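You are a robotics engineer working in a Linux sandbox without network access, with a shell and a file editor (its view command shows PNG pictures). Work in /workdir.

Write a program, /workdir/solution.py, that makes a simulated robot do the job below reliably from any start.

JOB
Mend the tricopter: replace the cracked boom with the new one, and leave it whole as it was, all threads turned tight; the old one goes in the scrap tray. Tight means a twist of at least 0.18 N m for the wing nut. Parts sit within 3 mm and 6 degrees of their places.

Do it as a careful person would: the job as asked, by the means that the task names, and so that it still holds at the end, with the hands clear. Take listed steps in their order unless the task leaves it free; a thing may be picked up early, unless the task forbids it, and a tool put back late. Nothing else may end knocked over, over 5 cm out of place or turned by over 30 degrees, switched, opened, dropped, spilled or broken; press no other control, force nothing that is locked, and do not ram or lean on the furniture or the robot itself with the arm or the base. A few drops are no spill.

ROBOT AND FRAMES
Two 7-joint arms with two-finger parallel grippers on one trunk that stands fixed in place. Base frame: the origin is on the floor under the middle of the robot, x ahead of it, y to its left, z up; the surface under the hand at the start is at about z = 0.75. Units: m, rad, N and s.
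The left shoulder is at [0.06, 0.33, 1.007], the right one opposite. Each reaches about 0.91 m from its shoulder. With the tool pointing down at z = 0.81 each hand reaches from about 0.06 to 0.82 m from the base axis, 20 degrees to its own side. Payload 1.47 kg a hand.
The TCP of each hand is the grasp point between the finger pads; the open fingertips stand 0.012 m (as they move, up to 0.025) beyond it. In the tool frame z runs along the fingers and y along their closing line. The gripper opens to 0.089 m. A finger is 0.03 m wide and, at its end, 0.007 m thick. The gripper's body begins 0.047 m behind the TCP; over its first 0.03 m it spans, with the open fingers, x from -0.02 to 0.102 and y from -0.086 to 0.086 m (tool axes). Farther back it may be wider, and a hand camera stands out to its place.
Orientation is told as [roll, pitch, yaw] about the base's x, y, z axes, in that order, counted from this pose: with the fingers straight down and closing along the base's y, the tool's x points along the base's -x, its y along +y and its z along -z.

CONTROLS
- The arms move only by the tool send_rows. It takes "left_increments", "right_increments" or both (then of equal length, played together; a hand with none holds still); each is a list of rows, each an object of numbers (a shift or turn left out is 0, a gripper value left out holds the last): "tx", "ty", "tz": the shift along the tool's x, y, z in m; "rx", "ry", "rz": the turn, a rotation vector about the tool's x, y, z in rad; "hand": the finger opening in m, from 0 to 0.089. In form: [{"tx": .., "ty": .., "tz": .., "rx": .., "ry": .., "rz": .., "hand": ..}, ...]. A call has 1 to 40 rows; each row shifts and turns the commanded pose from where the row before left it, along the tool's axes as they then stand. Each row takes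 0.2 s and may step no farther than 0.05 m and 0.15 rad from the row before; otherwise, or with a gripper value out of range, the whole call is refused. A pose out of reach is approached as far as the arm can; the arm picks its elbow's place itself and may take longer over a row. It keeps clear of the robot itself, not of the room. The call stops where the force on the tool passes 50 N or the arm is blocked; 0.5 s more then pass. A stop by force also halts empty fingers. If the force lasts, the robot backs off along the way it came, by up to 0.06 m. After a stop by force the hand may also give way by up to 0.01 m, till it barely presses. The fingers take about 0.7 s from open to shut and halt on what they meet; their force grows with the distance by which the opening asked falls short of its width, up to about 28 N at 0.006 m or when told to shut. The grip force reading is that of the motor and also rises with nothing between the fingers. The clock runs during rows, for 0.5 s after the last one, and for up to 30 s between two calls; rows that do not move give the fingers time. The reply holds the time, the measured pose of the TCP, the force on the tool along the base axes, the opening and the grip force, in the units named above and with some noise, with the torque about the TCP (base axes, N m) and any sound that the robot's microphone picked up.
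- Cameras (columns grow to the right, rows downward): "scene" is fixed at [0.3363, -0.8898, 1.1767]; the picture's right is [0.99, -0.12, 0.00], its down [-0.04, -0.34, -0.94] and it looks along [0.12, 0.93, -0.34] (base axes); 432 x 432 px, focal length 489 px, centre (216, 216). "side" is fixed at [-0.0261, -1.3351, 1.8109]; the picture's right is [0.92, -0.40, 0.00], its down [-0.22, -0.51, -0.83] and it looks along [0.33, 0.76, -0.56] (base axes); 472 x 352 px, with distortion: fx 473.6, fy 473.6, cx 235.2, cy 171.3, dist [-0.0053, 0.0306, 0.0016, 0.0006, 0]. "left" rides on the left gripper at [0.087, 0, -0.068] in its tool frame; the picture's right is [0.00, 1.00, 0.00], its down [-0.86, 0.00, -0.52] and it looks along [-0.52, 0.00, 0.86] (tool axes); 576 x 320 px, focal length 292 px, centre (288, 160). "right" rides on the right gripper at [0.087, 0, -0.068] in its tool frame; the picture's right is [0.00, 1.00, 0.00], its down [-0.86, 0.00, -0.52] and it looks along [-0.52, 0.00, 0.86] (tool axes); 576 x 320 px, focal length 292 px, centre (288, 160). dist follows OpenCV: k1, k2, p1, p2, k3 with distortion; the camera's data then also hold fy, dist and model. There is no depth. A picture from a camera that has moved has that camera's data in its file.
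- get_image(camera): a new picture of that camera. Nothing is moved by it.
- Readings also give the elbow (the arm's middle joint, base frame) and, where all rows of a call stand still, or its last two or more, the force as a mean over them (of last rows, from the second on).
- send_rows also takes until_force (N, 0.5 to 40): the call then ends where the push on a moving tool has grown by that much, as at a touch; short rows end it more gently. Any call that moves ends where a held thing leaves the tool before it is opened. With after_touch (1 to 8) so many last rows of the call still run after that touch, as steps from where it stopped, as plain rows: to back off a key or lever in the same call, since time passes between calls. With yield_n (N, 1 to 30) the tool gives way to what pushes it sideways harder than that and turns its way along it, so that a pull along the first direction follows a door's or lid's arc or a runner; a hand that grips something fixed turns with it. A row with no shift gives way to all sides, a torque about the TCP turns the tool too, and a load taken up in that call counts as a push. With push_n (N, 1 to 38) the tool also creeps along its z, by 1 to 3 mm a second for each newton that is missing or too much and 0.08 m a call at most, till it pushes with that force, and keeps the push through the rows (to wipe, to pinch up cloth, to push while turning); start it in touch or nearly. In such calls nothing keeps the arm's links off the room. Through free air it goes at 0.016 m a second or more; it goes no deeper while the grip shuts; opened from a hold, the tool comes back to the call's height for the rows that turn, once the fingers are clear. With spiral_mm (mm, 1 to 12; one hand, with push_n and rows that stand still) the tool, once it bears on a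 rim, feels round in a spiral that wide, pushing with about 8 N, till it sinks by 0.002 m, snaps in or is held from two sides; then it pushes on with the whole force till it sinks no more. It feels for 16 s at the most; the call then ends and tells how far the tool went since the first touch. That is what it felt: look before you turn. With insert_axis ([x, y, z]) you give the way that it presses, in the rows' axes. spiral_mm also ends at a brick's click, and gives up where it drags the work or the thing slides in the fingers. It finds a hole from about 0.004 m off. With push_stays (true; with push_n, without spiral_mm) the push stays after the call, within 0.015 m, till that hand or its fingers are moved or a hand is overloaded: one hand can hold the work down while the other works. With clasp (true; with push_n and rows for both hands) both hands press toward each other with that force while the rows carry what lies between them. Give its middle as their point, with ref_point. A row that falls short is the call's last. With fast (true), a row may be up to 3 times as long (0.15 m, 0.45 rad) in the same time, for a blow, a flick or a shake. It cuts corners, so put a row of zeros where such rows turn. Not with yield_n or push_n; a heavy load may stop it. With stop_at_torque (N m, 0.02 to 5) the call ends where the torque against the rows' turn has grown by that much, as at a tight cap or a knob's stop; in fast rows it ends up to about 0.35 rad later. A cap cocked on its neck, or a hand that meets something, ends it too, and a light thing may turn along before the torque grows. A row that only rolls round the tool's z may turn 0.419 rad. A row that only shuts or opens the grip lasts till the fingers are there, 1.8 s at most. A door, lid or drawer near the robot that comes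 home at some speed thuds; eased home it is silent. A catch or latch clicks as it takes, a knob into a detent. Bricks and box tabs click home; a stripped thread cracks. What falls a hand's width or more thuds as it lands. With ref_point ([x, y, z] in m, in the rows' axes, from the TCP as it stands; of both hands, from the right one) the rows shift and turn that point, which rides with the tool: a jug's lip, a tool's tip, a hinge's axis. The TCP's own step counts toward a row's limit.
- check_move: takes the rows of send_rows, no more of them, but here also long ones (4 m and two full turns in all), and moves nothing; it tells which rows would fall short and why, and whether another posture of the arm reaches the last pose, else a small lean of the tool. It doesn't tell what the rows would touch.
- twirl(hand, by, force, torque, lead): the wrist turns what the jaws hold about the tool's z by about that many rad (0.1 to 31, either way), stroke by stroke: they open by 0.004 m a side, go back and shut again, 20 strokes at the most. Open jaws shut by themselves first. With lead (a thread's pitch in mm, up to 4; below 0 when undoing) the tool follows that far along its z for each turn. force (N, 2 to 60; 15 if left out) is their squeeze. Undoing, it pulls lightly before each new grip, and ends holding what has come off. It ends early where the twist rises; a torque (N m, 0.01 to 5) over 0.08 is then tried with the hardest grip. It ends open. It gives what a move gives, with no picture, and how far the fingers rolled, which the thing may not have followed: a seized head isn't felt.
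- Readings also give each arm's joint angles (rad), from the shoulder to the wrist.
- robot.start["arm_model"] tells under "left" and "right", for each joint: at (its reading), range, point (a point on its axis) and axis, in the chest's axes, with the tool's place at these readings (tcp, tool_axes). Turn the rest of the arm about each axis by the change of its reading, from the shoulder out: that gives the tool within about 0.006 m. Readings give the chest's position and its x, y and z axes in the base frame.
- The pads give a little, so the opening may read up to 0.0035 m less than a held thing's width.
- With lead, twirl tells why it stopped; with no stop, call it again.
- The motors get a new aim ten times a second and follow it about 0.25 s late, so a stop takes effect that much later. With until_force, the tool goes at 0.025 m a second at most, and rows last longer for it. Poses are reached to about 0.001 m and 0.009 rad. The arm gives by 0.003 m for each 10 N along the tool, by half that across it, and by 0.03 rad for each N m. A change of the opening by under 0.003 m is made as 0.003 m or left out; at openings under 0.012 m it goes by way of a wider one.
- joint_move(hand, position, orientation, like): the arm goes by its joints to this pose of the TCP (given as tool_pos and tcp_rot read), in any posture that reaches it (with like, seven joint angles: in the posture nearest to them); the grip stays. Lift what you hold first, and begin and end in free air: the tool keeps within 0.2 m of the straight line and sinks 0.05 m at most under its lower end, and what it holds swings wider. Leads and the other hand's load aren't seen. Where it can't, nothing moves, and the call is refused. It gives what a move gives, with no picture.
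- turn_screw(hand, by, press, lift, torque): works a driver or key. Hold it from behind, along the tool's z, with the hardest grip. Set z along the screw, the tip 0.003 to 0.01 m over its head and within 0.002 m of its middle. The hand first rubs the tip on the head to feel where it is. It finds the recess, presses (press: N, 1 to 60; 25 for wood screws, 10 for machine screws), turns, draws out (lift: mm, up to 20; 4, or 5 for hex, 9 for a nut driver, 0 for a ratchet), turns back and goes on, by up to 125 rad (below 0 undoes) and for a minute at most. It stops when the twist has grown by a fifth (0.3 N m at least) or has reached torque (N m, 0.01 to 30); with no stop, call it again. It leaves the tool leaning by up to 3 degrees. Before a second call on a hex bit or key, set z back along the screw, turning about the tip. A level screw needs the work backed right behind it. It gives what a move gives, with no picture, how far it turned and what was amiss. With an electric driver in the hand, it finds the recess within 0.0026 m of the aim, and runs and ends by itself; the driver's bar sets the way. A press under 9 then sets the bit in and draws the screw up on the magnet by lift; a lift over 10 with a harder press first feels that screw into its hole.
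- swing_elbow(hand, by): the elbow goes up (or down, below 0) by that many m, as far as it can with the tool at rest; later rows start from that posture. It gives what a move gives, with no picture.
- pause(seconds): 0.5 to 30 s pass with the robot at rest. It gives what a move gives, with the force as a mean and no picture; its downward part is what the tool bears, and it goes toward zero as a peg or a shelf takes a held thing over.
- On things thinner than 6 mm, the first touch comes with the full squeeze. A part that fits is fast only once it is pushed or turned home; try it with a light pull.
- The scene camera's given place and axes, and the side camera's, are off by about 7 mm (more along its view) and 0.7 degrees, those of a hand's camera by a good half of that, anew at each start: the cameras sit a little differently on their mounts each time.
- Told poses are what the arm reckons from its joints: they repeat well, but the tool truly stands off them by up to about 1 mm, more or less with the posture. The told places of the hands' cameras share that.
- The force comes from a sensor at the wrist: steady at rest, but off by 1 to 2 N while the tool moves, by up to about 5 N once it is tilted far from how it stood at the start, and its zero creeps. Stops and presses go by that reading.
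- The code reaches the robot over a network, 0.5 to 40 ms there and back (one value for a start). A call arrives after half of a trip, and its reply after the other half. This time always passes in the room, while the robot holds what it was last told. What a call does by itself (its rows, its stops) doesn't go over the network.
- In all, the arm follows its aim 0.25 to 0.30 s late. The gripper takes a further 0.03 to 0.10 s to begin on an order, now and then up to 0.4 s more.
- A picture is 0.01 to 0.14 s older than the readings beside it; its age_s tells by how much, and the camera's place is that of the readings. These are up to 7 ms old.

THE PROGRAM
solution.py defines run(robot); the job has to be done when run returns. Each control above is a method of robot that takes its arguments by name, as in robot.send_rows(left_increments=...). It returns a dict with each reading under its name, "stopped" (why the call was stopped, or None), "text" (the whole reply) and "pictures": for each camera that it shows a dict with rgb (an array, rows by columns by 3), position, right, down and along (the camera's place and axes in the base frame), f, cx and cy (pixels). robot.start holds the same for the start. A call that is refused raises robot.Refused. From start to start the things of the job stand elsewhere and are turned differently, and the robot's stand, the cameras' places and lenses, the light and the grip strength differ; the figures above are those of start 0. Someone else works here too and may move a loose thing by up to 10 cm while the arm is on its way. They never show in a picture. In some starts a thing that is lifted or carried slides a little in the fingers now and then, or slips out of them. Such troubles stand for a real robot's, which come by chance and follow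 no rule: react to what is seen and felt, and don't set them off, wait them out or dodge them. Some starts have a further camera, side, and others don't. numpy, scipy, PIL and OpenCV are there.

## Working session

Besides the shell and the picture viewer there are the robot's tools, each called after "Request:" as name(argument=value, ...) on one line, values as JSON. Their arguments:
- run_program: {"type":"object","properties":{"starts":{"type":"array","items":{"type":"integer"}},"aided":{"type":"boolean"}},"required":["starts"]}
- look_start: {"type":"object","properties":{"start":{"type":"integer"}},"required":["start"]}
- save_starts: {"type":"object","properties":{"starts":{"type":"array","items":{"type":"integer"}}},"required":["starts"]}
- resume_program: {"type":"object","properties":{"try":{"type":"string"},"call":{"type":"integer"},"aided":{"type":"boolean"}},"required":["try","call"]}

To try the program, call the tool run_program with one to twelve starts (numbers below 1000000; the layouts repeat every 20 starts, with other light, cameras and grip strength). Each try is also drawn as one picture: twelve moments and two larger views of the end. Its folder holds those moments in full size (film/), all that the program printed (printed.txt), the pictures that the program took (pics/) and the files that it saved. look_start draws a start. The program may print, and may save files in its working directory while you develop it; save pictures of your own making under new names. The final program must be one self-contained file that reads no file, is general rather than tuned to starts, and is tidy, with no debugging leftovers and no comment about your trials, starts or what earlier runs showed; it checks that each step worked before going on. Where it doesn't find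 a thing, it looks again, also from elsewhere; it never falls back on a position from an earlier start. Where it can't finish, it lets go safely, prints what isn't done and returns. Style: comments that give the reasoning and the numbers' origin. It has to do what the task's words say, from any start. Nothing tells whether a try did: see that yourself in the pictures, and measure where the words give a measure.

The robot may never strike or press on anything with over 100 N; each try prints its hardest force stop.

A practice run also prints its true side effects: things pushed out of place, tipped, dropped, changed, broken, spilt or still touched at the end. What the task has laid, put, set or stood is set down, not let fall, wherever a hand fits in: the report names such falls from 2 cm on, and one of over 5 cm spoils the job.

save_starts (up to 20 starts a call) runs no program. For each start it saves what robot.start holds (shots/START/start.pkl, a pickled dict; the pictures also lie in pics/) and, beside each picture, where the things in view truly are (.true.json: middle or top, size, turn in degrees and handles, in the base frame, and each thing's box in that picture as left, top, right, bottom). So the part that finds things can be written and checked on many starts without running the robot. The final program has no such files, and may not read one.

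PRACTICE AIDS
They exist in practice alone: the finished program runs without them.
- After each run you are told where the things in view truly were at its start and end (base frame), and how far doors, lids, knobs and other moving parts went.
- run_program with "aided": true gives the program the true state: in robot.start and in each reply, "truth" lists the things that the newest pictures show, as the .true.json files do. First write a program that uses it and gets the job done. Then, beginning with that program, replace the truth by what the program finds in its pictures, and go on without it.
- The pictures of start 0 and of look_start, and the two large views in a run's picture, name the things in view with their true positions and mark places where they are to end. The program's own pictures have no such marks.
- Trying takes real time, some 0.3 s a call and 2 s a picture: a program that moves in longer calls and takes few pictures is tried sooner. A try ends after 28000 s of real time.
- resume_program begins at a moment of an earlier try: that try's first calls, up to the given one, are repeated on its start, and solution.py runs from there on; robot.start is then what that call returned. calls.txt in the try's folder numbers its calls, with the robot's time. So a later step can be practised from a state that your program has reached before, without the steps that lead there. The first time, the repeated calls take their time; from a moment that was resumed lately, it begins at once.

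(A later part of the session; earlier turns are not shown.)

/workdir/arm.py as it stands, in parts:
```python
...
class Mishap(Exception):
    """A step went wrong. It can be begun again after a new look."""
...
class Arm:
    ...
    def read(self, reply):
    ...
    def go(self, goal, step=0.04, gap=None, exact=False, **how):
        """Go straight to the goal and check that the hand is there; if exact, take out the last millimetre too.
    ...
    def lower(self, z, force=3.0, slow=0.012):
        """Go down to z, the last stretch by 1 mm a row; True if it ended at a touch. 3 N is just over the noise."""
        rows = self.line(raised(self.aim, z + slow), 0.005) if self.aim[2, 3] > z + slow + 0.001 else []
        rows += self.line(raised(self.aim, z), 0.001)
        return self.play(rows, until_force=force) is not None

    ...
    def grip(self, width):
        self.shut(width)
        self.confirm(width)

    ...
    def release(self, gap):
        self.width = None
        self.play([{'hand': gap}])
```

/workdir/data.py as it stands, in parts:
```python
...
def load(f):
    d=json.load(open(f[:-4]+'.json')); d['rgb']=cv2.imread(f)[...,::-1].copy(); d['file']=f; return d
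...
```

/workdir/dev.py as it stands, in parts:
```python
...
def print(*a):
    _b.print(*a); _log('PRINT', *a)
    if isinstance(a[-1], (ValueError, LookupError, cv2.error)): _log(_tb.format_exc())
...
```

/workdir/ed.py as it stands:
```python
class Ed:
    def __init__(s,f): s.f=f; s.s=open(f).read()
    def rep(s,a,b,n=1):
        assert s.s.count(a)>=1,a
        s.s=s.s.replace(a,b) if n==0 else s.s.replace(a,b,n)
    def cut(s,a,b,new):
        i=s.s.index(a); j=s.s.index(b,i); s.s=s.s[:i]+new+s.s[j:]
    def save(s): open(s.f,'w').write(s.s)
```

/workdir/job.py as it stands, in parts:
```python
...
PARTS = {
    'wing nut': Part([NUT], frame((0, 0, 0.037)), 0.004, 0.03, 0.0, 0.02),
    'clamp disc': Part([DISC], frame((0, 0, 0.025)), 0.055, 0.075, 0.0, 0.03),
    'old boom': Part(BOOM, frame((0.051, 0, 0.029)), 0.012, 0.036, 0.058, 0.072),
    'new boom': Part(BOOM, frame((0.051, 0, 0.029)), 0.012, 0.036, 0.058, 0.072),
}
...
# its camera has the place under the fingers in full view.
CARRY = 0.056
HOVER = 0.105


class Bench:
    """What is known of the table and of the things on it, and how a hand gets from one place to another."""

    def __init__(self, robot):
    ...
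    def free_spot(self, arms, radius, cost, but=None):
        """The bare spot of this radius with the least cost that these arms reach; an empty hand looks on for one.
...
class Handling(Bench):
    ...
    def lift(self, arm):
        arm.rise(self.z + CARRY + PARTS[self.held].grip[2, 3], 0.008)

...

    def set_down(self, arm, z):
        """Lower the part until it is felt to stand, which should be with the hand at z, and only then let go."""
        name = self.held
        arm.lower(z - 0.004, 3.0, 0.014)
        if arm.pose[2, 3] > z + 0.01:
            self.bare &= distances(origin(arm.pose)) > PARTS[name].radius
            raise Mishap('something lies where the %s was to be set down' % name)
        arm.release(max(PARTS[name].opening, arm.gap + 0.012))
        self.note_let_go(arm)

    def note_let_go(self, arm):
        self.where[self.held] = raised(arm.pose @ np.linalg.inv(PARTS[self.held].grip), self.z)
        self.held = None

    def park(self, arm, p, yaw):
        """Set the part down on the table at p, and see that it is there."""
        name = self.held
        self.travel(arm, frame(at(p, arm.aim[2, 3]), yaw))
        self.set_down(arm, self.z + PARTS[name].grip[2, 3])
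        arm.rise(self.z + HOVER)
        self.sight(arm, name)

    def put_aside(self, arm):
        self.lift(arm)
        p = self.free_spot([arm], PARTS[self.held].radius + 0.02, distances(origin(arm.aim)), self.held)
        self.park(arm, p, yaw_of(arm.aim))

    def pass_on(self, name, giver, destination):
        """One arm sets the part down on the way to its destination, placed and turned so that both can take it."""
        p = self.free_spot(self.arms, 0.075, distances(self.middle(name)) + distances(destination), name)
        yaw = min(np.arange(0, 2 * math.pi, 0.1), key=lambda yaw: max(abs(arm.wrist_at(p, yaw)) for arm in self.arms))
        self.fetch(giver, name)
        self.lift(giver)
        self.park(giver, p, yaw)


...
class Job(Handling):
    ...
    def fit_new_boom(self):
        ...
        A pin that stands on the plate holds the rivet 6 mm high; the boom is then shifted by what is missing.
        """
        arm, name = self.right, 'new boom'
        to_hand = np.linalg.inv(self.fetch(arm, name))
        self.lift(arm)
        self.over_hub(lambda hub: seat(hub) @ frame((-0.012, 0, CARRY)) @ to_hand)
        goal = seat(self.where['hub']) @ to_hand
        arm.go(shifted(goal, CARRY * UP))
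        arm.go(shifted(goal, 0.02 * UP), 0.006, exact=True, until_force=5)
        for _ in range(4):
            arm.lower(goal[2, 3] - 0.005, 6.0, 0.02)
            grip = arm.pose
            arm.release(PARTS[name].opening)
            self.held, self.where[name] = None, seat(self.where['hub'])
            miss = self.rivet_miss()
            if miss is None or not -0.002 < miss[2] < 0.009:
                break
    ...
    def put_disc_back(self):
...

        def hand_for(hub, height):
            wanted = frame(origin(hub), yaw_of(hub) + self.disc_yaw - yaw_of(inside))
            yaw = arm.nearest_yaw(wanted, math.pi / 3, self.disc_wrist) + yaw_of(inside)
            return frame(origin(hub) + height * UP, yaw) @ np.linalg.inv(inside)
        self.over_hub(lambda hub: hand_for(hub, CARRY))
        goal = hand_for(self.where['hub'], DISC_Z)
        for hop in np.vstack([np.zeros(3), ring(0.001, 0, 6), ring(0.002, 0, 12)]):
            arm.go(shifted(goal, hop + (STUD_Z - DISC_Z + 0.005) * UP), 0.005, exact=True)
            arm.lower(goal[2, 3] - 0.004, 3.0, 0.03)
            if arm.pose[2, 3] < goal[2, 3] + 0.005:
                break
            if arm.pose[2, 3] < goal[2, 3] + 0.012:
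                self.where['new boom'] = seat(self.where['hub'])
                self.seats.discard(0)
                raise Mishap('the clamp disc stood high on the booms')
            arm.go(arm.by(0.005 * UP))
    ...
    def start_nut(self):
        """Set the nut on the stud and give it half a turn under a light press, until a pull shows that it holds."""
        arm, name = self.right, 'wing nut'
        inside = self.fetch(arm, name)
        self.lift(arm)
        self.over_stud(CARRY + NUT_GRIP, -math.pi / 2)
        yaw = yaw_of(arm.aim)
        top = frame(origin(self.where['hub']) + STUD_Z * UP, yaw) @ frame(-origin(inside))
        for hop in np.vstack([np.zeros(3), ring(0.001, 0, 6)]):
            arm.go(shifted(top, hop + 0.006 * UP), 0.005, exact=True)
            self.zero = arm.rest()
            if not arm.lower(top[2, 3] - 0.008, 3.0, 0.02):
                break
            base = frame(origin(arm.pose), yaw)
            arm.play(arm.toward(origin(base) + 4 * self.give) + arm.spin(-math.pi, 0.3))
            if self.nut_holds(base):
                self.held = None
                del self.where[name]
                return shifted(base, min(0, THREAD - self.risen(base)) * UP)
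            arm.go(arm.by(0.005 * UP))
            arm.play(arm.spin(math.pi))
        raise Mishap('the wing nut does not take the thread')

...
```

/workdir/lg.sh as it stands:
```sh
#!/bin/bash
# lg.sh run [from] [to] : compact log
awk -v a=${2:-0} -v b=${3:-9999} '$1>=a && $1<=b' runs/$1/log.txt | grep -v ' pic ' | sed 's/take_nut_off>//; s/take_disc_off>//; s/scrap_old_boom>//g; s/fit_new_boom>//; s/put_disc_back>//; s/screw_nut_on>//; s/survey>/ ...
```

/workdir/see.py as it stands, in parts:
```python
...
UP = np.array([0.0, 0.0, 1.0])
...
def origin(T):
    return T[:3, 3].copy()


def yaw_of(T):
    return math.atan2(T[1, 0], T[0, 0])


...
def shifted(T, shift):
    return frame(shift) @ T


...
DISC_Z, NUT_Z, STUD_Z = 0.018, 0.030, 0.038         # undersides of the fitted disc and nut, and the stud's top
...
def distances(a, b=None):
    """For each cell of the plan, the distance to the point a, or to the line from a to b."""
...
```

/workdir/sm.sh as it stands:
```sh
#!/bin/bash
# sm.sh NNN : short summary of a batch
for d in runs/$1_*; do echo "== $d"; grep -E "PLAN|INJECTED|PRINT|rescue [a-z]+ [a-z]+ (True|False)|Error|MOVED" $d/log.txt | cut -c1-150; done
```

```bash
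cd /workdir; ./sm.sh 047 | grep -v "no free place"; W=190 ./lg.sh 047_start51 105 160
```

```text
== runs/047_start40
327   491 PRINT The tricopter is mended.
== runs/047_start41
122   192 PRINT Trying again: the part slipped out of the fingers
138   214 PRINT Trying again: the part slipped out of the fingers
344   496 PRINT The tricopter is mended.
== runs/047_start42
344   497 PRINT The tricopter is mended.
== runs/047_start43
 88   151 PRINT Trying again: the part slipped out of the fingers
342   523 PRINT The tricopter is mended.
== runs/047_start44
314   485 PRINT The tricopter is mended.
== runs/047_start45
341   510 PRINT The tricopter is mended.
== runs/047_start46
325   474 PRINT The tricopter is mended.
== runs/047_start47
346   551 PRINT The tricopter is mended.
== runs/047_start48
138   223 PRINT Trying again: the part slipped out of the fingers
330   503 PRINT The tricopter is mended.
== runs/047_start49
346   501 PRINT The tricopter is mended.
== runs/047_start50
369   482 PRINT The tricopter is mended.
== runs/047_start51
122   196 PRINT Trying again: the part slipped out of the fingers
136   215 PRINT Trying again: something lies where the old boom was to be set down
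141   224 PRINT While clearing the hands: something lies where the old boom was to be set down
146   232 PRINT While clearing the hands: something lies where the old boom was to be set down
154   241 PRINT Not done: lay the cracked boom in the scrap tray; fit the new boom; put the clamp disc back; screw the wing nut on; turn the clamp dis
105 171 spy clamp disc (([ 0.7053,-0.0897, 0.7688]),-107.4,(1.0)) err [ 0.3 -0.7] -0.4 tilt 0 z [0.768,0.78]
106 172 r fetch 1 p [0.7045,-0.0894,0.794] y -2.382 q7 -0.29 F [0.17,0.03,0.61] T 0.02 g 0.0547 
106 172 inside clamp disc [ -0.2325 0. -25.1601] 0.5076173032817083
107 173 r lift 5 p [0.7042,-0.0896,0.8314] y -2.382 q7 -0.298 F [0.2,0.1,0.2] T 0.0 g 0.0547 
108 177 r park 14 p [0.4601,-0.305,0.8302] y -3.079 q7 -0.007 F [0.1,0.2,0.4] T 0.01 g 0.0547 
110 182 r park>set_down 24 p [0.4604,-0.3049,0.7782] y -3.079 q7 0.033 F [-0.1,0.3,0.7] T 0.01 g 0.0547 STOP stopped in row 20 (right hand): the forc
111 183 r park>set_down 1 p [0.4604,-0.3049,0.7782] y -3.079 q7 0.033 F [-0.02,0.18,0.53] T 0.01 g 0.0749 
112 184 r park 4 p [0.46,-0.3056,0.8551] y -3.079 q7 -0.014 F [0.1,0.1,0.4] T 0.01 g 0.0749 
113 184 spy clamp disc (([ 0.4592,-0.3048, 0.7508]),93.4,(1.0)) err [ 0.2 -0.8] -0.6 tilt 0 z [0.75,0.762]
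114 188 r pass_on>fetch>reach_for 13 p [0.7212,-0.1595,0.8557] y -1.337 q7 -1.424 F [-0.2,0.6,0.3] T 0.01 g 0.0359 
116 189 spy old boom (([ 0.7087,-0.1097, 0.7508]),-77.9,(1.0)) err [-0.1 -0.9] 0.1 tilt 0 z [0.75,0.798]
117 190 r pass_on>fetch>reach_for 2 p [0.7189,-0.1597,0.8279] y -1.356 q7 -1.501 F [0.6,0.3,0.3] T 0.0 g 0.0359 
118 190 r pass_on>fetch>reach_for 1 p [0.7199,-0.1598,0.8291] y -1.365 q7 -1.494 F [-0.1,0.2,0.5] T 0.01 g 0.0359 
119 193 r pass_on>fetch>reach_for 11 p [0.7201,-0.1594,0.7803] y -1.365 q7 -1.491 F [0.1,0.1,0.5] T 0.01 g 0.0359 
120 193 spy old boom (([ 0.7094,-0.1094, 0.7508]),-78.4,(1.0)) err [ 0.5 -0.6] -0.4 tilt 0 z [0.75,0.798]
121 194 r pass_on>fetch 1 p [0.7201,-0.1594,0.7803] y -1.365 q7 -1.491 F [0.08,0.17,0.44] T 0.05 g 0.012 
121 194 inside old boom [-51.0929 0. -29.6126] 9.020562075079397e-17
122 196 r pass_on>lift 8 p [0.7197,-0.1593,0.821] y -1.365 q7 -1.491 F [0.2,0.2,0.4] T 0.01 g 0.0 STOP stopped in row 6 (right hand): the held 
122 196 PRINT Trying again: the part slipped out of the fingers
124 198 r recover 1 p [0.7199,-0.1593,0.8207] y -1.365 q7 -1.491 F [0.1,0.16,0.48] T 0.01 g 0.03 
125 199 r recover 4 p [0.7199,-0.1595,0.887] y -1.365 q7 -1.494 F [-0.2,0.4,0.0] T 0.02 g 0.03 
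127 202 r pass_on>fetch>reach_for 1 p [0.7194,-0.1595,0.8563] y -1.365 q7 -1.491 F [0.0,0.3,0.5] T 0.01 g 0.0359 
128 202 spy old boom (([ 0.7083,-0.1051, 0.7508]),-77.7,(1.0)) err [ 0.4 -1.4] 0.3 tilt 3 z [0.75,0.804]
129 203 r pass_on>fetch>reach_for 2 p [0.7187,-0.1545,0.8291] y -1.356 q7 -1.489 F [-0.1,0.2,0.3] T 0.02 g 0.0359 
130 205 r pass_on>fetch>reach_for 11 p [0.7194,-0.1554,0.7798] y -1.356 q7 -1.485 F [0.2,0.2,0.3] T 0.01 g 0.0359 
131 205 spy old boom (([ 0.709 ,-0.1062, 0.7508]),-77.9,(1.0)) err [ 1.2 -2.4] 0.1 tilt 3 z [0.75,0.804]
132 206 r pass_on>fetch 1 p [0.7194,-0.1554,0.7799] y -1.356 q7 -1.485 F [-0.04,0.19,0.58] T 0.0 g 0.0116 
132 206 inside old boom [-50.2092 0. -29.1591] 5.334274688628682e-17
133 208 r pass_on>lift 8 p [0.7187,-0.1546,0.8355] y -1.356 q7 -1.485 F [0.1,0.0,-0.4] T 0.01 g 0.0116 
134 212 r pass_on>park 13 p [0.4846,0.0343,0.8358] y -3.086 q7 0.6 F [-0.1,0.2,-0.2] T 0.01 g 0.0116 
136 215 r pass_on>park>set_down 24 p [0.4846,0.0351,0.7926] y -3.084 q7 0.592 F [-0.1,0.3,1.3] T 0.03 g 0.0108 STOP stopped in row 12 (right hand): the forc
136 215 PRINT Trying again: something lies where the old boom was to be set down
138 218 r recover>put_aside>lift 6 p [0.4849,0.0344,0.8356] y -3.084 q7 0.602 F [-0.1,0.2,-0.5] T 0.01 g 0.0108 
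139 220 r recover>put_aside>park 7 p [0.4554,-0.1352,0.8357] y -3.084 q7 0.368 F [0.1,0.4,-0.1] T 0.01 g 0.0108 
141 224 r recover>put_aside>park>set_down 24 p [0.455,-0.1349,0.7925] y -3.084 q7 0.342 F [-0.6,0.2,0.5] T 0.01 g 0.0108 STOP stopped in row 11 (right hand): the forc
141 224 PRINT While clearing the hands: something lies where the old boom was to be set down
141 224 PRINT Trying again: there is no free place on the table
143 226 r recover>put_aside>lift 6 p [0.4554,-0.1354,0.8364] y -3.084 q7 0.37 F [-0.1,0.2,-0.2] T 0.0 g 0.0108 
144 229 r recover>put_aside>park 10 p [0.6111,-0.3157,0.8355] y -3.084 q7 -0.15 F [0.5,0.3,0.1] T 0.02 g 0.0108 
146 232 r recover>put_aside>park>set_down 24 p [0.6105,-0.3148,0.7934] y -3.084 q7 -0.166 F [-0.4,0.0,0.0] T 0.01 g 0.0108 STOP stopped in row 11 (right hand): the forc
146 232 PRINT While clearing the hands: something lies where the old boom was to be set down
146 232 PRINT Trying again: there is no free place on the table
148 235 r recover>put_aside>lift 6 p [0.6098,-0.3154,0.8352] y -3.084 q7 -0.145 F [0.1,-0.1,-0.3] T 0.01 g 0.0108 
148 235 PRINT While clearing the hands: there is no free place on the table
148 235 PRINT Trying again: there is no free place on the table
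149 236 PRINT While clearing the hands: there is no free place on the table
149 236 PRINT Trying again: there is no free place on the table
150 237 PRINT While clearing the hands: there is no free place on the table
150 237 PRINT Trying again: there is no free place on the table
151 238 PRINT While clearing the hands: there is no free place on the table
151 238 PRINT Trying again: there is no free place on the table
152 239 PRINT While clearing the hands: there is no free place on the table
152 239 PRINT Trying again: there is no free place on the table
153 240 PRINT While clearing the hands: there is no free place on the table
153 240 PRINT Trying again: there is no free place on the table
154 241 PRINT While clearing the hands: there is no free place on the table
154 241 PRINT Not done: lay the cracked boom in the scrap tray; fit the new boom; put the clamp disc back; screw the wing nut on; turn the clamp disc as it was; tighten the wing nut; check t
155 246 r finish 37 p [0.6109,-0.3153,0.7927] y -3.084 q7 -0.164 F [-0.5,0.1,1.0] T 0.02 g 0.0108 STOP stopped in row 18 (right hand): the forc
156 246 r finish 1 p [0.6109,-0.3154,0.7927] y -3.084 q7 -0.164 F [-0.3,0.3,0.52] T 0.02 g 0.0304 
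157 248 r finish>withdraw 5 p [0.6099,-0.3152,0.8754] y -3.084 q7 -0.122 F [0.2,0.5,0.3] T 0.02 g 0.0304 
158 250 r joint finish>withdraw [0.3405,-0.4838,1.0507] E [-0.0119,-0.243,1.2821] [-0.78 -0.56 0.21 2.3 0.11 1.39 -0.24] 
```

```bash
cd /workdir && ls runs/047_start51/pics | tail -20; ls runs/047_start51/film; python3 - <<'E'
import json
rec=json.load(open('runs/047_start51/rec.json'))
for r in rec[-4:]:
    print(r['n'],r['tag'],[(t['name'],t['centre'],t['yaw'],t['tilt'],t['foot_top_z']) for t in r['truth'] if 'crack' in t['name']])
E
cat data.py
```

```text
093_right.json
093_right.png
118_right.json
118_right.png
122_right.json
122_right.png
124_right.json
124_right.png
128_right.json
128_right.png
137_right.json
137_right.png
141_right.json
141_right.png
145_right.json
145_right.png
154_right.json
154_right.png
157_right.json
157_right.png
00_0s.png
01_18s.png
02_36s.png
03_47s.png
04_70s.png
05_91s.png
06_113s.png
07_140s.png
08_165s.png
09_188s.png
10_224s.png
11_250s.png
116 scrap_old_boom>pass_on>fetch>reach_for>sight [('cracked boom', [0.721, -0.166, 0.774], -78.0, 0, [0.75, 0.798])]
120 scrap_old_boom>pass_on>fetch>reach_for [('cracked boom', [0.721, -0.166, 0.774], -78.0, 0, [0.75, 0.798])]
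128 scrap_old_boom>pass_on>fetch>reach_for>sight [('cracked boom', [0.72, -0.161, 0.777], -78.0, 3, [0.75, 0.804])]
131 scrap_old_boom>pass_on>fetch>reach_for [('cracked boom', [0.72, -0.161, 0.777], -78.0, 3, [0.75, 0.804])]
import json,glob,os,numpy as np,cv2,pickle
def load(f):
    d=json.load(open(f[:-4]+'.json')); d['rgb']=cv2.imread(f)[...,::-1].copy(); d['file']=f; return d
def run_pics(run):
    rec=json.load(open(f'runs/{run}/rec.json')); fs=[f for f in sorted(glob.glob(f'runs/{run}/pics/*_right.png')+glob.glob(f'runs/{run}/pics/*_left.png')) if '/000_' not in f]
    out=[]
    for r,f in zip(rec,fs):
        p=load(f); p.update(rec=r); out.append(p)
    return out
def tile(ims,n,f='v/m.png'):
    h=max(i.shape[0] for i in ims); w=max(i.shape[1] for i in ims)
    ims=[cv2.copyMakeBorder(i if i.ndim==3 else cv2.cvtColor(i,cv2.COLOR_GRAY2RGB),0,h-i.shape[0]+2,0,w-i.shape[1]+2,0) for i in ims]
    while len(ims)%n: ims.append(np.zeros_like(ims[0]))
    cv2.imwrite(f,np.vstack([np.hstack(ims[i:i+n]) for i in range(0,len(ims),n)])[...,::-1])
```

View /workdir/runs/047_start51/film.png

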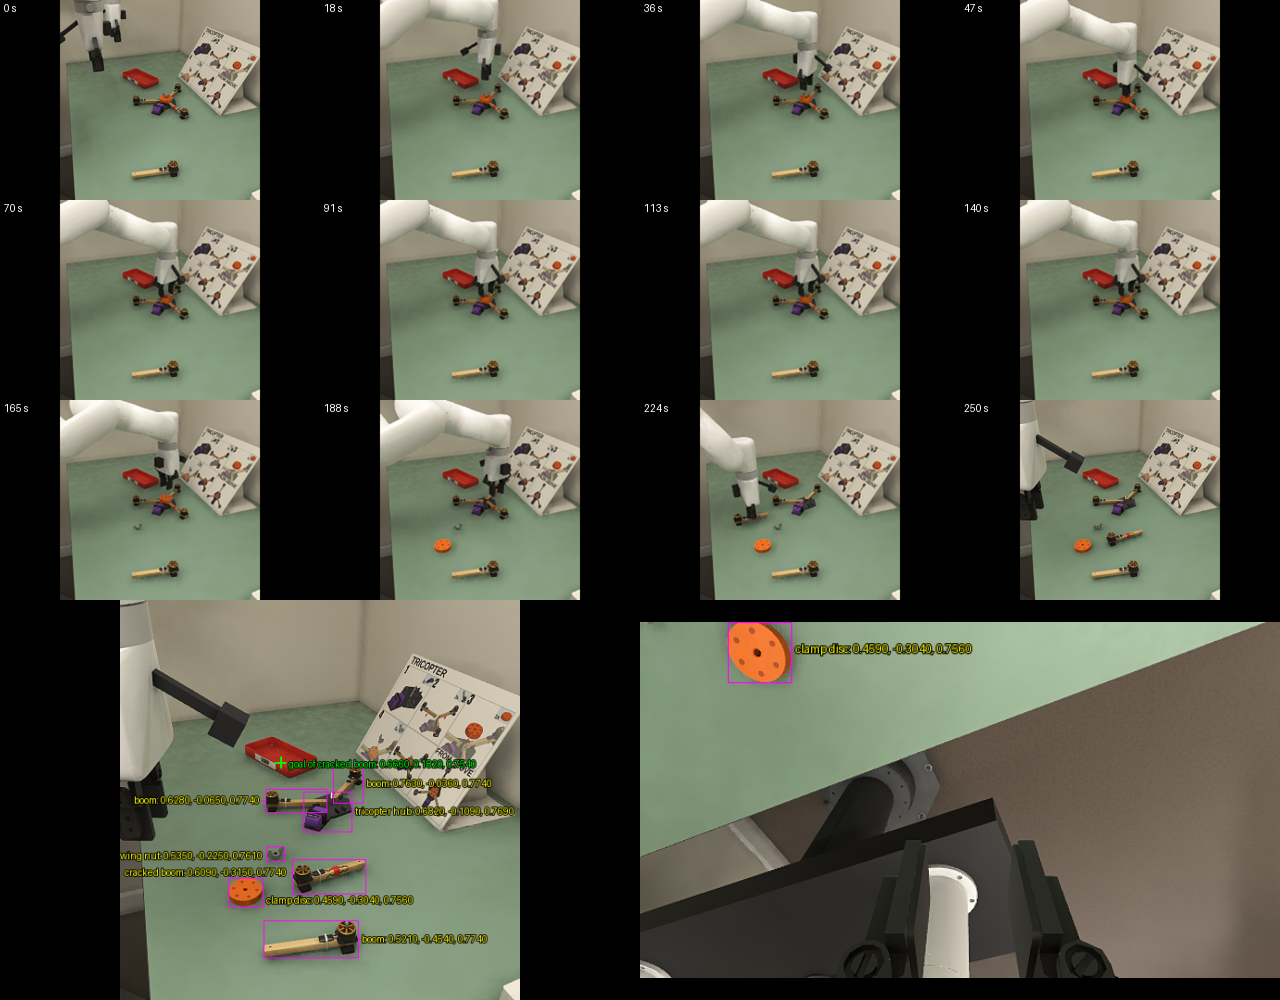

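```bash
cd /workdir && python3 - <<'E'
import cv2
im=cv2.imread('runs/047_start51/film/10_224s.png'); print(im.shape)
h,w=im.shape[:2]; s=h/200
c=im[int(85*s):int(150*s),int(15*s):int(95*s)]
cv2.imwrite('v/m.png',cv2.resize(c,None,fx=5,fy=5,interpolation=cv2.INTER_CUBIC))
E
grep -h "set_down" runs/04[37]_*/log.txt runs/03[26]_*/log.txt | grep STOP | sed -E 's/^ *[0-9]+ +[0-9]+ //' | awk '{print $2,$3,$4,$6,$7,$8,$(NF-11),$(NF-10),$(NF-9)}' | sed 's/[][,]//g' | awk '{k=$1; gsub(/.*>recover/,"rec",k); z[k]=z[k]" "$6} END{for(k in z) print k, z[k]}' | cut -c1-700
```

```text
(400, 640, 3)
take_disc_off>park>set_down  y y y y y y y y y y y y y y y y y y y y y y y y y y y y y y y y y y y y y y y y y y y y y y y
scrap_old_boom>pass_on>park>set_down  y y y y y y y y y y y
fit_new_boom>over_hub>search>put_aside>park>set_down  y
take_nut_off>park>set_down  y y y y y y y y y y y y y y y y y y y y y y y y y y y y y y y y y y y y y y y y y y y
scrap_old_boom>set_down  y y y y y y y y y y y y y y y y y y y y y y y y y y y y y y y y y y y y y y y y y y y
recover>put_aside>park>set_down  y y
```

View /workdir/v/m.png

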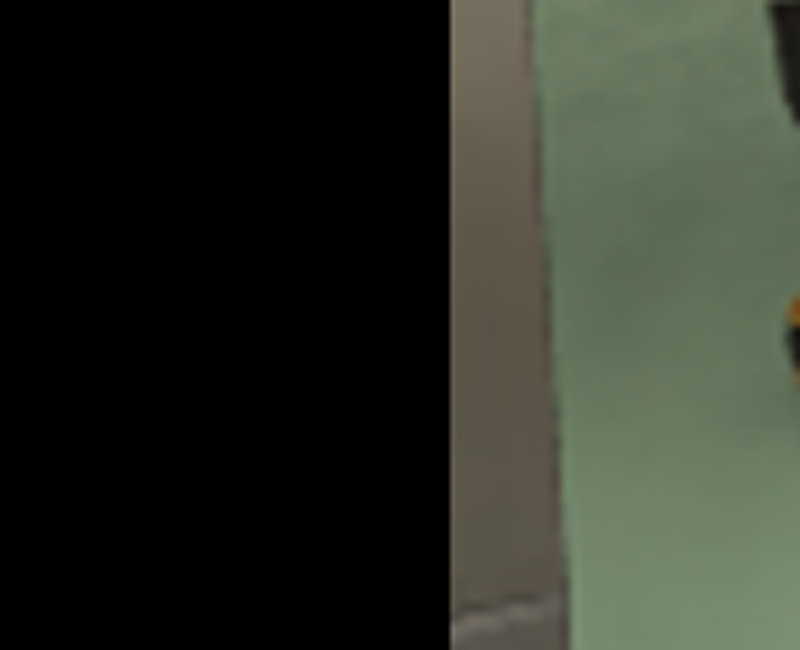

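```bash
cd /workdir && python3 - <<'E'
import cv2,re,glob,collections,numpy as np
im=cv2.imread('runs/047_start51/film/10_224s.png')
c=im[180:280,170:290]
cv2.imwrite('v/m.png',cv2.resize(c,None,fx=6,fy=6,interpolation=cv2.INTER_CUBIC))
Z=collections.defaultdict(list)
for f in glob.glob('runs/0[34]*/log.txt')+glob.glob('runs/02[7-9]*/log.txt'):
    for l in open(f):
        m=re.match(r'\s*\d+\s+\d+ [rl] (\S+) (\d+) p \[(.*?)\].* g ([\d.]+)',l)
        if m and 'STOP' in l and (m[1].endswith('set_down') or m[1] in('fit_new_boom','put_disc_back','screw_nut_on>start_nut')):
            Z[m[1]].append((float(m[3].split(',')[2]),float(m[4]),f[5:-8]))
for k,v in Z.items():
    z=np.array([a[0] for a in v]); md=np.median(z)
    print(k,len(v),md,[(round((a[0]-md)*1000,1),a[1],a[2]) for a in v if abs(a[0]-md)>0.0025])
E
```

```text
take_nut_off>park>set_down 61 0.7873 [(np.float64(23.5), 0.0, '032_start24'), (np.float64(30.7), 0.0, '047_start43'), (np.float64(24.0), 0.0, '043_start25'), (np.float64(3.2), 0.004, '032_start23'), (np.float64(37.8), 0.0, '043_start22'), (np.float64(3.1), 0.004, '047_start51')]
take_disc_off>park>set_down 67 0.7754 [(np.float64(4.8), 0.0548, '032_start29'), (np.float64(5.9), 0.0547, '047_start48'), (np.float64(2.8), 0.0547, '047_start51')]
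scrap_old_boom>set_down 60 0.7832 [(np.float64(4.0), 0.0117, '036_start12'), (np.float64(3.0), 0.0116, '032_start24'), (np.float64(3.1), 0.012, '032_start35'), (np.float64(3.8), 0.0121, '034_start9'), (np.float64(9.9), 0.0116, '032_start29'), (np.float64(4.5), 0.0119, '043_start23'), (np.float64(3.4), 0.0116, '043_start29'), (np.float64(-2.5), 0.012, '043_start17'), (np.float64(2.9), 0.0119, '043_start22'), (np.float64(4.6), 0.0119, '027_start32')]
fit_new_boom 62 0.7795 [(np.float64(2.5), 0.012, '036_start12'), (np.float64(2.6), 0.012, '036_start12'), (np.float64(3.5), 0.012, '034_start2'), (np.float64(4.0), 0.012, '034_start2'), (np.float64(4.5), 0.012, '036_start16'), (np.float64(3.1), 0.012, '043_start11'), (np.float64(3.0), 0.012, '043_start11'), (np.float64(4.1), 0.0118, '027_start27')]
put_disc_back 64 0.7934 [(np.float64(2.9), 0.0547, '036_start10'), (np.float64(18.0), 0.0548, '047_start49'), (np.float64(18.0), 0.0547, '043_start17'), (np.float64(19.0), 0.0547, '043_start17'), (np.float64(18.4), 0.0547, '043_start17'), (np.float64(17.6), 0.0547, '043_start17'), (np.float64(17.2), 0.0548, '032_start37'), (np.float64(17.7), 0.0548, '032_start37'), (np.float64(17.1), 0.0548, '032_start37')]
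screw_nut_on>start_nut 55 0.8231 [(np.float64(2.8), 0.004, '043_start29')]
scrap_old_boom>pass_on>park>set_down 19 0.7789 [(np.float64(13.7), 0.0108, '047_start51')]
recover>put_aside>park>set_down 5 0.7876 [(np.float64(4.9), 0.0108, '047_start51'), (np.float64(5.8), 0.0108, '047_start51'), (np.float64(-6.4), 0.0116, '027_start37'), (np.float64(-7.4), 0.0116, '027_start37')]
fit_new_boom>over_hub>search>put_aside>park>set_down 1 0.779 []
```

View /workdir/v/m.png

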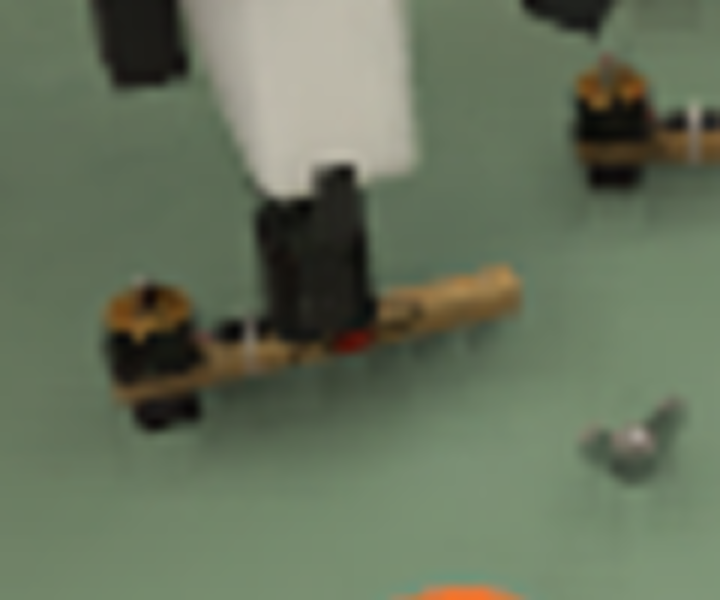

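```bash
cd /workdir && python3 - <<'E'
import json,glob,numpy as np
for d in sorted(glob.glob('runs/047_*')):
    rec=json.load(open(d+'/rec.json')); last=None; out=[]
    for r in rec:
        for t in r['truth']:
            if t['name']=='tricopter hub':
                c=np.array(t['centre'][:2])
                if last is not None and np.linalg.norm(c-last)>0.0018: out.append((r['n'],r['tag'].split('>')[0]+('>'+r['tag'].split('>')[-1]),((c-last)*1000).round().astype(int).tolist()))
                last=c
    print(d[5:],out)
E
```

```text
047_start40 [(211, 'screw_nut_on>regrip', [0, 3])]
047_start41 [(260, 'square_disc>over_hub', [2, 0])]
047_start42 []
047_start43 [(305, 'tighten_nut>regrip', [-2, 0])]
047_start44 [(98, 'take_nut_off>sight', [-3, 3]), (214, 'screw_nut_on>regrip', [1, 2]), (237, 'screw_nut_on>regrip', [-2, 2]), (252, 'square_disc>over_hub', [-2, 2])]
047_start45 [(177, 'fit_new_boom>over_hub', [0, -2])]
047_start46 [(311, 'inspect>over_hub', [-1, -2])]
047_start47 [(333, 'inspect>over_hub', [-1, 2])]
047_start48 [(264, 'square_disc>over_hub', [0, 2])]
047_start49 [(84, 'take_nut_off>regrip', [-1, 2]), (281, 'square_disc>over_hub', [0, 2])]
047_start50 [(81, 'take_nut_off>regrip', [0, -2]), (231, 'screw_nut_on>regrip', [-1, 2])]
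047_start51 []
```

```bash
cd /workdir && grep -H MOVED runs/0*/log.txt | cut -c1-170 | head -30; python3 - <<'E'
import json,glob,numpy as np
# jumps of loose parts between pictures while not handled
for d in sorted(glob.glob('runs/0[2-4]*')):
    try: rec=json.load(open(d+'/rec.json'))
    except Exception: continue
    log=open(d+'/log.txt').read()
    last=None
    for r in rec:
        if 'fit_new' in r['tag'] and 'reach_for' not in r['tag']: break
        hub=[t for t in r['truth'] if t['name']=='tricopter hub']
        for t in r['truth']:
            if t['name']=='boom' and 'hub' in r['where'] and np.linalg.norm(np.array(t['centre'][:2])-np.array(r['where']['hub'])[:2,3])>0.11:
                c=np.array(t['centre'][:2])
                if last is not None and np.linalg.norm(c-last)>0.01: print(d,r['n'],r['tag'],last,c)
                last=c
E
```

```text
runs/015_start13/log.txt:MOVED cracked boom [0.291 0.098 0.835] [0.378 0.117 0.774] -177 169.0 trouble
runs/015_start7/log.txt:MOVED receiver card [ 0.652 -0.635  0.775] [ 0.652 -0.673  0.775] -180 -180.0 boom
runs/015_start7/log.txt:MOVED receiver card [ 0.652 -0.673  0.775] [ 0.652 -0.711  0.775] -180 -180.0 boom
runs/015_start7/log.txt:MOVED receiver card [ 0.652 -0.711  0.775] [ 0.652 -0.635  0.775] -180 -180.0 boom
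runs/015_start7/log.txt:MOVED receiver card [ 0.652 -0.635  0.775] [ 0.652 -0.673  0.775] -180 -180.0 boom
runs/015_start7/log.txt:MOVED receiver card [ 0.652 -0.673  0.775] [ 0.652 -0.711  0.775] -180 -180.0 boom
runs/015_start7/log.txt:MOVED wing nut [0.669 0.033 0.797] [0.673 0.033 0.791] -57 -87.0 end
runs/027_start35/log.txt:117   192 MOVED tricopter hub [0.488, -0.139, 0.769] [0.441, -0.211, 0.769]
runs/036_start11/log.txt:119   197 MOVED tricopter hub [0.684, -0.107, 0.769] [0.727, -0.067, 0.769]
runs/036_start11/log.txt:153   238 MOVED tricopter hub [0.727, -0.067, 0.769] [0.74, -0.065, 0.769]
runs/043_start0/log.txt:215   339 MOVED tricopter hub [0.411, -0.032, 0.769] [0.422, -0.041, 0.769]
runs/022_start24 65 survey>calibrate [ 0.673 -0.412] [ 0.608 -0.22 ]
runs/022_start24 65 survey>calibrate [ 0.608 -0.22 ] [ 0.593 -0.083]
runs/022_start24 66 survey>calibrate>sight [ 0.593 -0.083] [ 0.673 -0.412]
runs/022_start24 66 survey>calibrate>sight [ 0.673 -0.412] [ 0.608 -0.22 ]
runs/022_start24 66 survey>calibrate>sight [ 0.608 -0.22 ] [ 0.593 -0.083]
runs/022_start24 69 survey>calibrate>sight>search [ 0.593 -0.083] [ 0.673 -0.412]
runs/022_start24 69 survey>calibrate>sight>search [ 0.673 -0.412] [ 0.608 -0.22 ]
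runs/022_start24 69 survey>calibrate>sight>search [ 0.608 -0.22 ] [ 0.593 -0.083]
runs/022_start24 72 survey>calibrate [ 0.593 -0.083] [ 0.673 -0.412]
runs/022_start24 72 survey>calibrate [ 0.673 -0.412] [ 0.608 -0.22 ]
runs/022_start24 72 survey>calibrate [ 0.608 -0.22 ] [ 0.593 -0.083]
runs/022_start24 73 survey>calibrate>sight [ 0.593 -0.083] [ 0.673 -0.412]
runs/022_start24 73 survey>calibrate>sight [ 0.673 -0.412] [ 0.608 -0.22 ]
runs/022_start24 73 survey>calibrate>sight [ 0.608 -0.22 ] [ 0.593 -0.083]
runs/022_start24 76 survey>calibrate [ 0.593 -0.083] [ 0.673 -0.412]
runs/022_start24 76 survey>calibrate [ 0.673 -0.412] [ 0.608 -0.22 ]
runs/022_start24 76 survey>calibrate [ 0.608 -0.22 ] [ 0.593 -0.083]
runs/022_start24 77 survey>calibrate>sight [ 0.593 -0.083] [ 0.673 -0.412]
runs/022_start24 77 survey>calibrate>sight [ 0.673 -0.412] [ 0.608 -0.22 ]
runs/022_start24 77 survey>calibrate>sight [ 0.608 -0.22 ] [ 0.593 -0.083]
runs/022_start24 80 survey>calibrate [ 0.593 -0.083] [ 0.673 -0.412]
runs/022_start24 80 survey>calibrate [ 0.673 -0.412] [ 0.608 -0.22 ]
runs/022_start24 80 survey>calibrate [ 0.608 -0.22 ] [ 0.593 -0.083]
runs/022_start24 81 survey>calibrate>sight [ 0.593 -0.083] [ 0.673 -0.412]
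runs/022_start24 81 survey>calibrate>sight [ 0.673 -0.412] [ 0.608 -0.22 ]
runs/022_start24 81 survey>calibrate>sight [ 0.608 -0.22 ] [ 0.593 -0.083]
runs/022_start24 84 survey>calibrate [ 0.593 -0.083] [ 0.673 -0.412]
runs/022_start24 84 survey>calibrate [ 0.673 -0.412] [ 0.608 -0.22 ]
runs/022_start24 84 survey>calibrate [ 0.608 -0.22 ] [ 0.593 -0.083]
runs/022_start24 85 survey>calibrate>sight [ 0.593 -0.083] [ 0.673 -0.412]
runs/022_start24 85 survey>calibrate>sight [ 0.673 -0.412] [ 0.608 -0.22 ]
runs/022_start24 85 survey>calibrate>sight [ 0.608 -0.22 ] [ 0.593 -0.083]
runs/022_start24 88 survey>calibrate>sight>search [ 0.593 -0.083] [ 0.673 -0.412]
runs/022_start24 88 survey>calibrate>sight>search [ 0.673 -0.412] [ 0.608 -0.22 ]
runs/022_start24 88 survey>calibrate>sight>search [ 0.608 -0.22 ] [ 0.593 -0.083]
runs/022_start24 90 survey>calibrate [ 0.593 -0.083] [ 0.673 -0.412]
runs/022_start24 90 survey>calibrate [ 0.673 -0.412] [ 0.608 -0.22 ]
runs/022_start24 90 survey>calibrate [ 0.608 -0.22 ] [ 0.593 -0.083]
runs/022_start24 91 survey>calibrate>sight [ 0.593 -0.083] [ 0.673 -0.412]
runs/022_start24 91 survey>calibrate>sight [ 0.673 -0.412] [ 0.608 -0.22 ]
runs/022_start24 91 survey>calibrate>sight [ 0.608 -0.22 ] [ 0.593 -0.083]
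runs/032_start21 115 scrap_old_boom>pass_on>fetch>reach_for>sight [ 0.684 -0.387] [ 0.686 -0.476]
runs/032_start23 162 fit_new_boom>fetch>reach_for>sight [ 0.641 -0.018] [ 0.665 -0.076]
runs/032_start23 166 fit_new_boom>fetch>reach_for>sight>search>around [ 0.665 -0.076] [ 0.671 -0.091]
runs/032_start29 171 fit_new_boom>fetch>reach_for>sight [ 0.699 -0.203] [ 0.675 -0.203]
runs/032_start29 174 fit_new_boom>fetch>reach_for>sight [ 0.675 -0.203] [ 0.627 -0.2  ]
runs/034_start4 156 fit_new_boom>fetch>reach_for>sight [ 0.673 -0.412] [ 0.659 -0.328]
runs/034_start4 279 fit_new_boom>fetch>reach_for>sight [ 0.659 -0.328] [ 0.631 -0.385]
runs/036_start13 222 fit_new_boom>fetch>reach_for>sight [ 0.664 -0.027] [ 0.566 -0.069]
runs/036_start16 184 fit_new_boom>fetch>reach_for>sight [ 0.399 -0.321] [ 0.382 -0.357]
runs/036_start4 154 fit_new_boom>fetch>reach_for>sight [ 0.673 -0.412] [ 0.699 -0.334]
runs/036_start4 192 fit_new_boom>fetch>reach_for>sight [ 0.699 -0.334] [ 0.646 -0.413]
runs/036_start5 173 fit_new_boom>fetch>reach_for>sight [ 0.591 -0.405] [ 0.532 -0.313]
runs/036_start6 159 fit_new_boom>fetch>reach_for>sight [ 0.695 -0.467] [ 0.704 -0.473]
runs/043_start0 251 fit_new_boom>fetch>reach_for>sight [ 0.51  -0.319] [ 0.516 -0.339]
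runs/043_start17 186 fit_new_boom>fetch>reach_for>sight [ 0.662 -0.209] [ 0.689 -0.293]
runs/043_start24 159 fit_new_boom>fetch>reach_for>sight [ 0.673 -0.412] [ 0.614 -0.331]
runs/043_start25 242 fit_new_boom>fetch>reach_for>sight [ 0.591 -0.405] [ 0.587 -0.364]
runs/043_start25 243 fit_new_boom>fetch>reach_for>sight [ 0.587 -0.364] [ 0.585 -0.343]
runs/043_start25 247 fit_new_boom>fetch>reach_for>sight>search>around [ 0.585 -0.343] [ 0.58  -0.304]
runs/047_start44 143 fit_new_boom>fetch>reach_for [ 0.673 -0.412] [ 0.726 -0.389]
runs/047_start49 168 fit_new_boom>fetch>reach_for>sight [ 0.699 -0.203] [ 0.658 -0.202]
runs/047_start49 172 fit_new_boom>fetch>reach_for [ 0.658 -0.202] [ 0.639 -0.202]
```

```bash
cd /workdir && python3 - <<'E'
from ed import Ed
e=Ed('job.py')
e.rep('''CARRY = 0.056
HOVER = 0.105
''','''CARRY = 0.056
HOVER = 0.105

# A part may slide down in the fingers and still be held: at the most by the 14 mm of pad that lie on a boom. So
# each way down begins that much higher and ends by touch.
SLIDE = 0.014
''')
e.cut("    def set_down(self, arm, z):","    def note_let_go",'''    def set_down(self, arm, z, wary=True):
        """Lower the part until it is felt to stand, which should be with the hand at z, and only then let go.

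        If it stops higher than a slide in the fingers explains, it has landed on something; a wary hand holds on.
        """
        name = self.held
        arm.lower(z - 0.004, 3.0, SLIDE + 0.004)
        if wary and arm.pose[2, 3] > z + SLIDE + 0.002:
            self.bare &= distances(origin(arm.pose)) > 0.03
            raise Mishap('the %s stopped above the place where it was to be set down' % name)
        arm.release(max(PARTS[name].opening, arm.gap + 0.012))
        self.note_let_go(arm)

''')
e.rep("    def park(self, arm, p, yaw):","    def park(self, arm, p, yaw, wary=True):")
e.rep("self.set_down(arm, self.z + PARTS[name].grip[2, 3])","self.set_down(arm, self.z + PARTS[name].grip[2, 3], wary)")
e.cut("    def put_aside(self, arm):","    def pass_on",'''    def put_aside(self, arm):
        """Free the hand at the nearest spot with room for the part and the open fingers, however it hangs in them."""
        part = PARTS[self.held]
        self.lift(arm)
        p = self.free_spot([arm], max(part.radius, part.opening / 2 + 0.015), distances(origin(arm.aim)), self.held)
        self.park(arm, p, yaw_of(arm.aim), wary=False)

''')
e.rep("arm.go(shifted(goal, hop + (STUD_Z - DISC_Z + 0.005) * UP), 0.005, exact=True)","arm.go(shifted(goal, hop + (STUD_Z - DISC_Z + SLIDE) * UP), 0.005, exact=True)")
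e.rep("arm.go(shifted(top, hop + 0.006 * UP), 0.005, exact=True)","arm.go(shifted(top, hop + SLIDE * UP), 0.005, exact=True)")
e.rep("arm.go(shifted(goal, 0.02 * UP), 0.006, exact=True, until_force=5)","arm.go(shifted(goal, (0.007 + SLIDE) * UP), 0.006, exact=True, until_force=5)")
e.save()
E
grep -n "def put_disc_back" -A42 job.py; W=170 ./lg.sh 047_start49 172 215
```

```text
879:    def put_disc_back(self):
880-        """Lower the disc over the stud, turned as it was. The height at which it stops tells how that went.
881-
882-        On the stud's top (20 mm high), it is tried again 1 or 2 mm to a side. Stopped 5 to 12 mm high, it lies on a
883-        boom that has come out of its seat.
884-        """
885-        arm, name = self.right, 'clamp disc'
886-        if 0 not in self.seats:
887-            self.fit_new_boom()
888-        inside = self.fetch(arm, name)
889-        self.lift(arm)
890-
891-        def hand_for(hub, height):
892-            wanted = frame(origin(hub), yaw_of(hub) + self.disc_yaw - yaw_of(inside))
893-            yaw = arm.nearest_yaw(wanted, math.pi / 3, self.disc_wrist) + yaw_of(inside)
894-            return frame(origin(hub) + height * UP, yaw) @ np.linalg.inv(inside)
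895-        self.over_hub(lambda hub: hand_for(hub, CARRY))
896-        goal = hand_for(self.where['hub'], DISC_Z)
897-        for hop in np.vstack([np.zeros(3), ring(0.001, 0, 6), ring(0.002, 0, 12)]):
898-            arm.go(shifted(goal, hop + (STUD_Z - DISC_Z + SLIDE) * UP), 0.005, exact=True)
899-            arm.lower(goal[2, 3] - 0.004, 3.0, 0.03)
900-            if arm.pose[2, 3] < goal[2, 3] + 0.005:
901-                break
902-            if arm.pose[2, 3] < goal[2, 3] + 0.012:
903-                self.where['new boom'] = seat(self.where['hub'])
904-                self.seats.discard(0)
905-                raise Mishap('the clamp disc stood high on the booms')
906-            arm.go(arm.by(0.005 * UP))
907-        else:
908-            raise Mishap('the clamp disc does not go over the stud')
909-        arm.release(PARTS[name].opening)
910-        self.held, self.where[name] = None, raised(self.where['hub'], self.z + DISC_Z)
911-        if not self.disc_on_stud():
912-            raise Mishap('the clamp disc does not lie flat on the booms')
913-
914-    def start_nut(self):
915-        """Set the nut on the stud and give it half a turn under a light press, until a pull shows that it holds."""
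916-        arm, name = self.right, 'wing nut'
917-        inside = self.fetch(arm, name)
918-        self.lift(arm)
919-        self.over_stud(CARRY + NUT_GRIP, -math.pi / 2)
920-        yaw = yaw_of(arm.aim)
921-        top = frame(origin(self.where['hub']) + STUD_Z * UP, yaw) @ frame(-origin(inside))
172 259 spy new boom None truth [ 0.5806 -0.1989 0.774 ] tilt 0 z [0.749,0.798]
173 259 check every row is in reach
174 261 r fetch>reach_for 6 p [0.6803,-0.2023,0.8551] y -0.092 q7 -2.847 F [0.0,0.0,0.1] T -0.02 g 0.036 
175 261 check every row is in reach
176 262 r fetch>reach_for 1 p [0.6804,-0.202,0.8548] y -0.092 q7 -2.847 F [0.08,-0.04,0.03] T -0.02 g 0.036 
177 262 spy new boom (([ 0.5837,-0.1992, 0.7501]),-3.1,(1.0)) err [ 3.1 -0.2] -0.1 tilt 0 z [0.749,0.798]
178 262 check every row is in reach
179 263 r fetch>reach_for 2 p [0.6341,-0.2018,0.855] y -0.054 q7 -2.861 F [0.1,0.0,0.2] T -0.03 g 0.036 
180 263 spy new boom (([ 0.5798,-0.1992, 0.7501]),-2.6,(1.0)) err [-0.8 -0.2] 0.4 tilt 0 z [0.749,0.798]
181 263 check every row is in reach
182 264 r fetch>reach_for 2 p [0.631,-0.201,0.8282] y -0.046 q7 -2.864 F [0.1,-0.1,0.4] T -0.03 g 0.036 
183 267 r fetch>reach_for 11 p [0.6308,-0.2014,0.7791] y -0.046 q7 -2.859 F [0.3,0.1,0.0] T -0.02 g 0.036 
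184 267 spy new boom (([ 0.5794,-0.1987, 0.7501]),-2.3,(1.0)) err [-1.2 0.2] 0.7 tilt 0 z [0.749,0.798]
185 268 r fetch 1 p [0.6308,-0.2015,0.7791] y -0.046 q7 -2.859 F [0.25,-0.06,0.07] T -0.02 g 0.012 
185 268 inside new boom [-51.5625 0. -28.7518] 1.474514954580286e-17
186 268 check every row is in reach
187 270 r lift 8 p [0.6304,-0.2017,0.8348] y -0.046 q7 -2.857 F [0.3,0.1,-0.5] T -0.03 g 0.012 
188 273 r over_hub 9 p [0.4945,-0.0515,0.8343] y -1.077 q7 -1.51 F [0.2,-0.5,-0.4] T -0.03 g 0.012 
190 273 hub [0.4656 0.002 0.7501] -62.4 err [-0.6 0.1] 0.6 tilt 0 z [0.75,0.788]
191 274 r fit_new_boom 1 p [0.4988,-0.0625,0.8341] y -1.083 q7 -1.527 F [0.1,0.1,-0.4] T -0.01 g 0.012 
192 276 r fit_new_boom 7 p [0.4988,-0.0628,0.7981] y -1.085 q7 -1.529 F [0.1,0.0,-0.4] T -0.02 g 0.012 
193 277 r fit_new_boom 1 p [0.4993,-0.0618,0.799] y -1.093 q7 -1.52 F [0.0,0.1,-0.3] T -0.02 g 0.012 
194 282 r fit_new_boom 23 p [0.4999,-0.0617,0.7797] y -1.094 q7 -1.522 F [-0.2,0.0,0.4] T -0.01 g 0.012 STOP stopped in row 23 (right hand): the forc
195 283 r fit_new_boom 1 p [0.4999,-0.0617,0.7796] y -1.094 q7 -1.522 F [-0.08,0.04,0.27] T -0.01 g 0.036 
196 285 r rivet_miss>over_hub 6 p [0.4992,-0.0619,0.8547] y -1.094 q7 -1.51 F [0.1,0.1,0.1] T -0.02 g 0.036 
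197 287 r rivet_miss>over_hub 7 p [0.4655,0.0021,0.8552] y -0.188 q7 -2.225 F [0.2,0.1,0.0] T -0.03 g 0.036 
199 288 hub [0.4665 0.0023 0.7501] -62.3 err [-0.7 0.4] 0.7 tilt 0 z [0.75,0.788]
200 291 r rivet_miss>over_hub 13 p [0.466,0.002,0.8548] y -1.989 q7 -0.501 F [-0.2,0.1,0.3] T -0.02 g 0.036 
202 292 hub [0.4664 0.0026 0.7501] -62.4 err [-0.8 0.7] 0.6 tilt 0 z [0.75,0.788]
202 292 rivet miss [0.3,-0.3,-0.3]
203 293 r fetch>reach_for 6 p [0.3697,-0.1853,0.8548] y -2.7 q7 0.056 F [0.1,0.2,0.3] T -0.02 g 0.0752 
205 294 spy clamp disc (([ 0.3705,-0.1845, 0.7501]),175.6,(1.0)) err [-0.5 0.5] 0.6 tilt 0 z [0.75,0.762]
206 295 r fetch>reach_for 2 p [0.3694,-0.1847,0.8275] y -2.702 q7 0.044 F [-0.1,0.1,0.0] T -0.03 g 0.0752 
207 296 r fetch>reach_for 1 p [0.3708,-0.1847,0.8275] y -2.702 q7 0.042 F [0.2,0.1,0.2] T -0.02 g 0.0752 
208 299 r fetch>reach_for 12 p [0.3712,-0.1847,0.7752] y -2.702 q7 -0.01 F [0.1,0.1,0.3] T -0.02 g 0.0752 
209 299 spy clamp disc (([ 0.3709,-0.1854, 0.7501]),-4.3,(1.0)) err [-0.1 -0.4] 0.7 tilt 0 z [0.75,0.762]
210 300 r fetch 1 p [0.3712,-0.1847,0.7752] y -2.702 q7 -0.009 F [0.08,0.07,0.47] T -0.03 g 0.0548 
210 300 inside clamp disc [ 0.6569 0. -25.0564] 2.626228557770576
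211 302 r lift 8 p [0.3709,-0.1843,0.8314] y -2.7 q7 0.042 F [0.0,0.0,-0.1] T -0.03 g 0.0548 
212 305 r over_hub 9 p [0.4676,0.003,0.8312] y -2.159 q7 -0.339 F [0.2,-0.2,0.2] T -0.03 g 0.0548 
214 306 hub [0.4668 0.0024 0.7501] -62.4 err [-0.4 0.4] 0.6 tilt 0 z [0.75,0.788]
215 307 r put_disc_back 3 p [0.4676,0.0027,0.8184] y -2.159 q7 -0.342 F [0.1,0.2,-0.2] T -0.02 g 0.0548 
```

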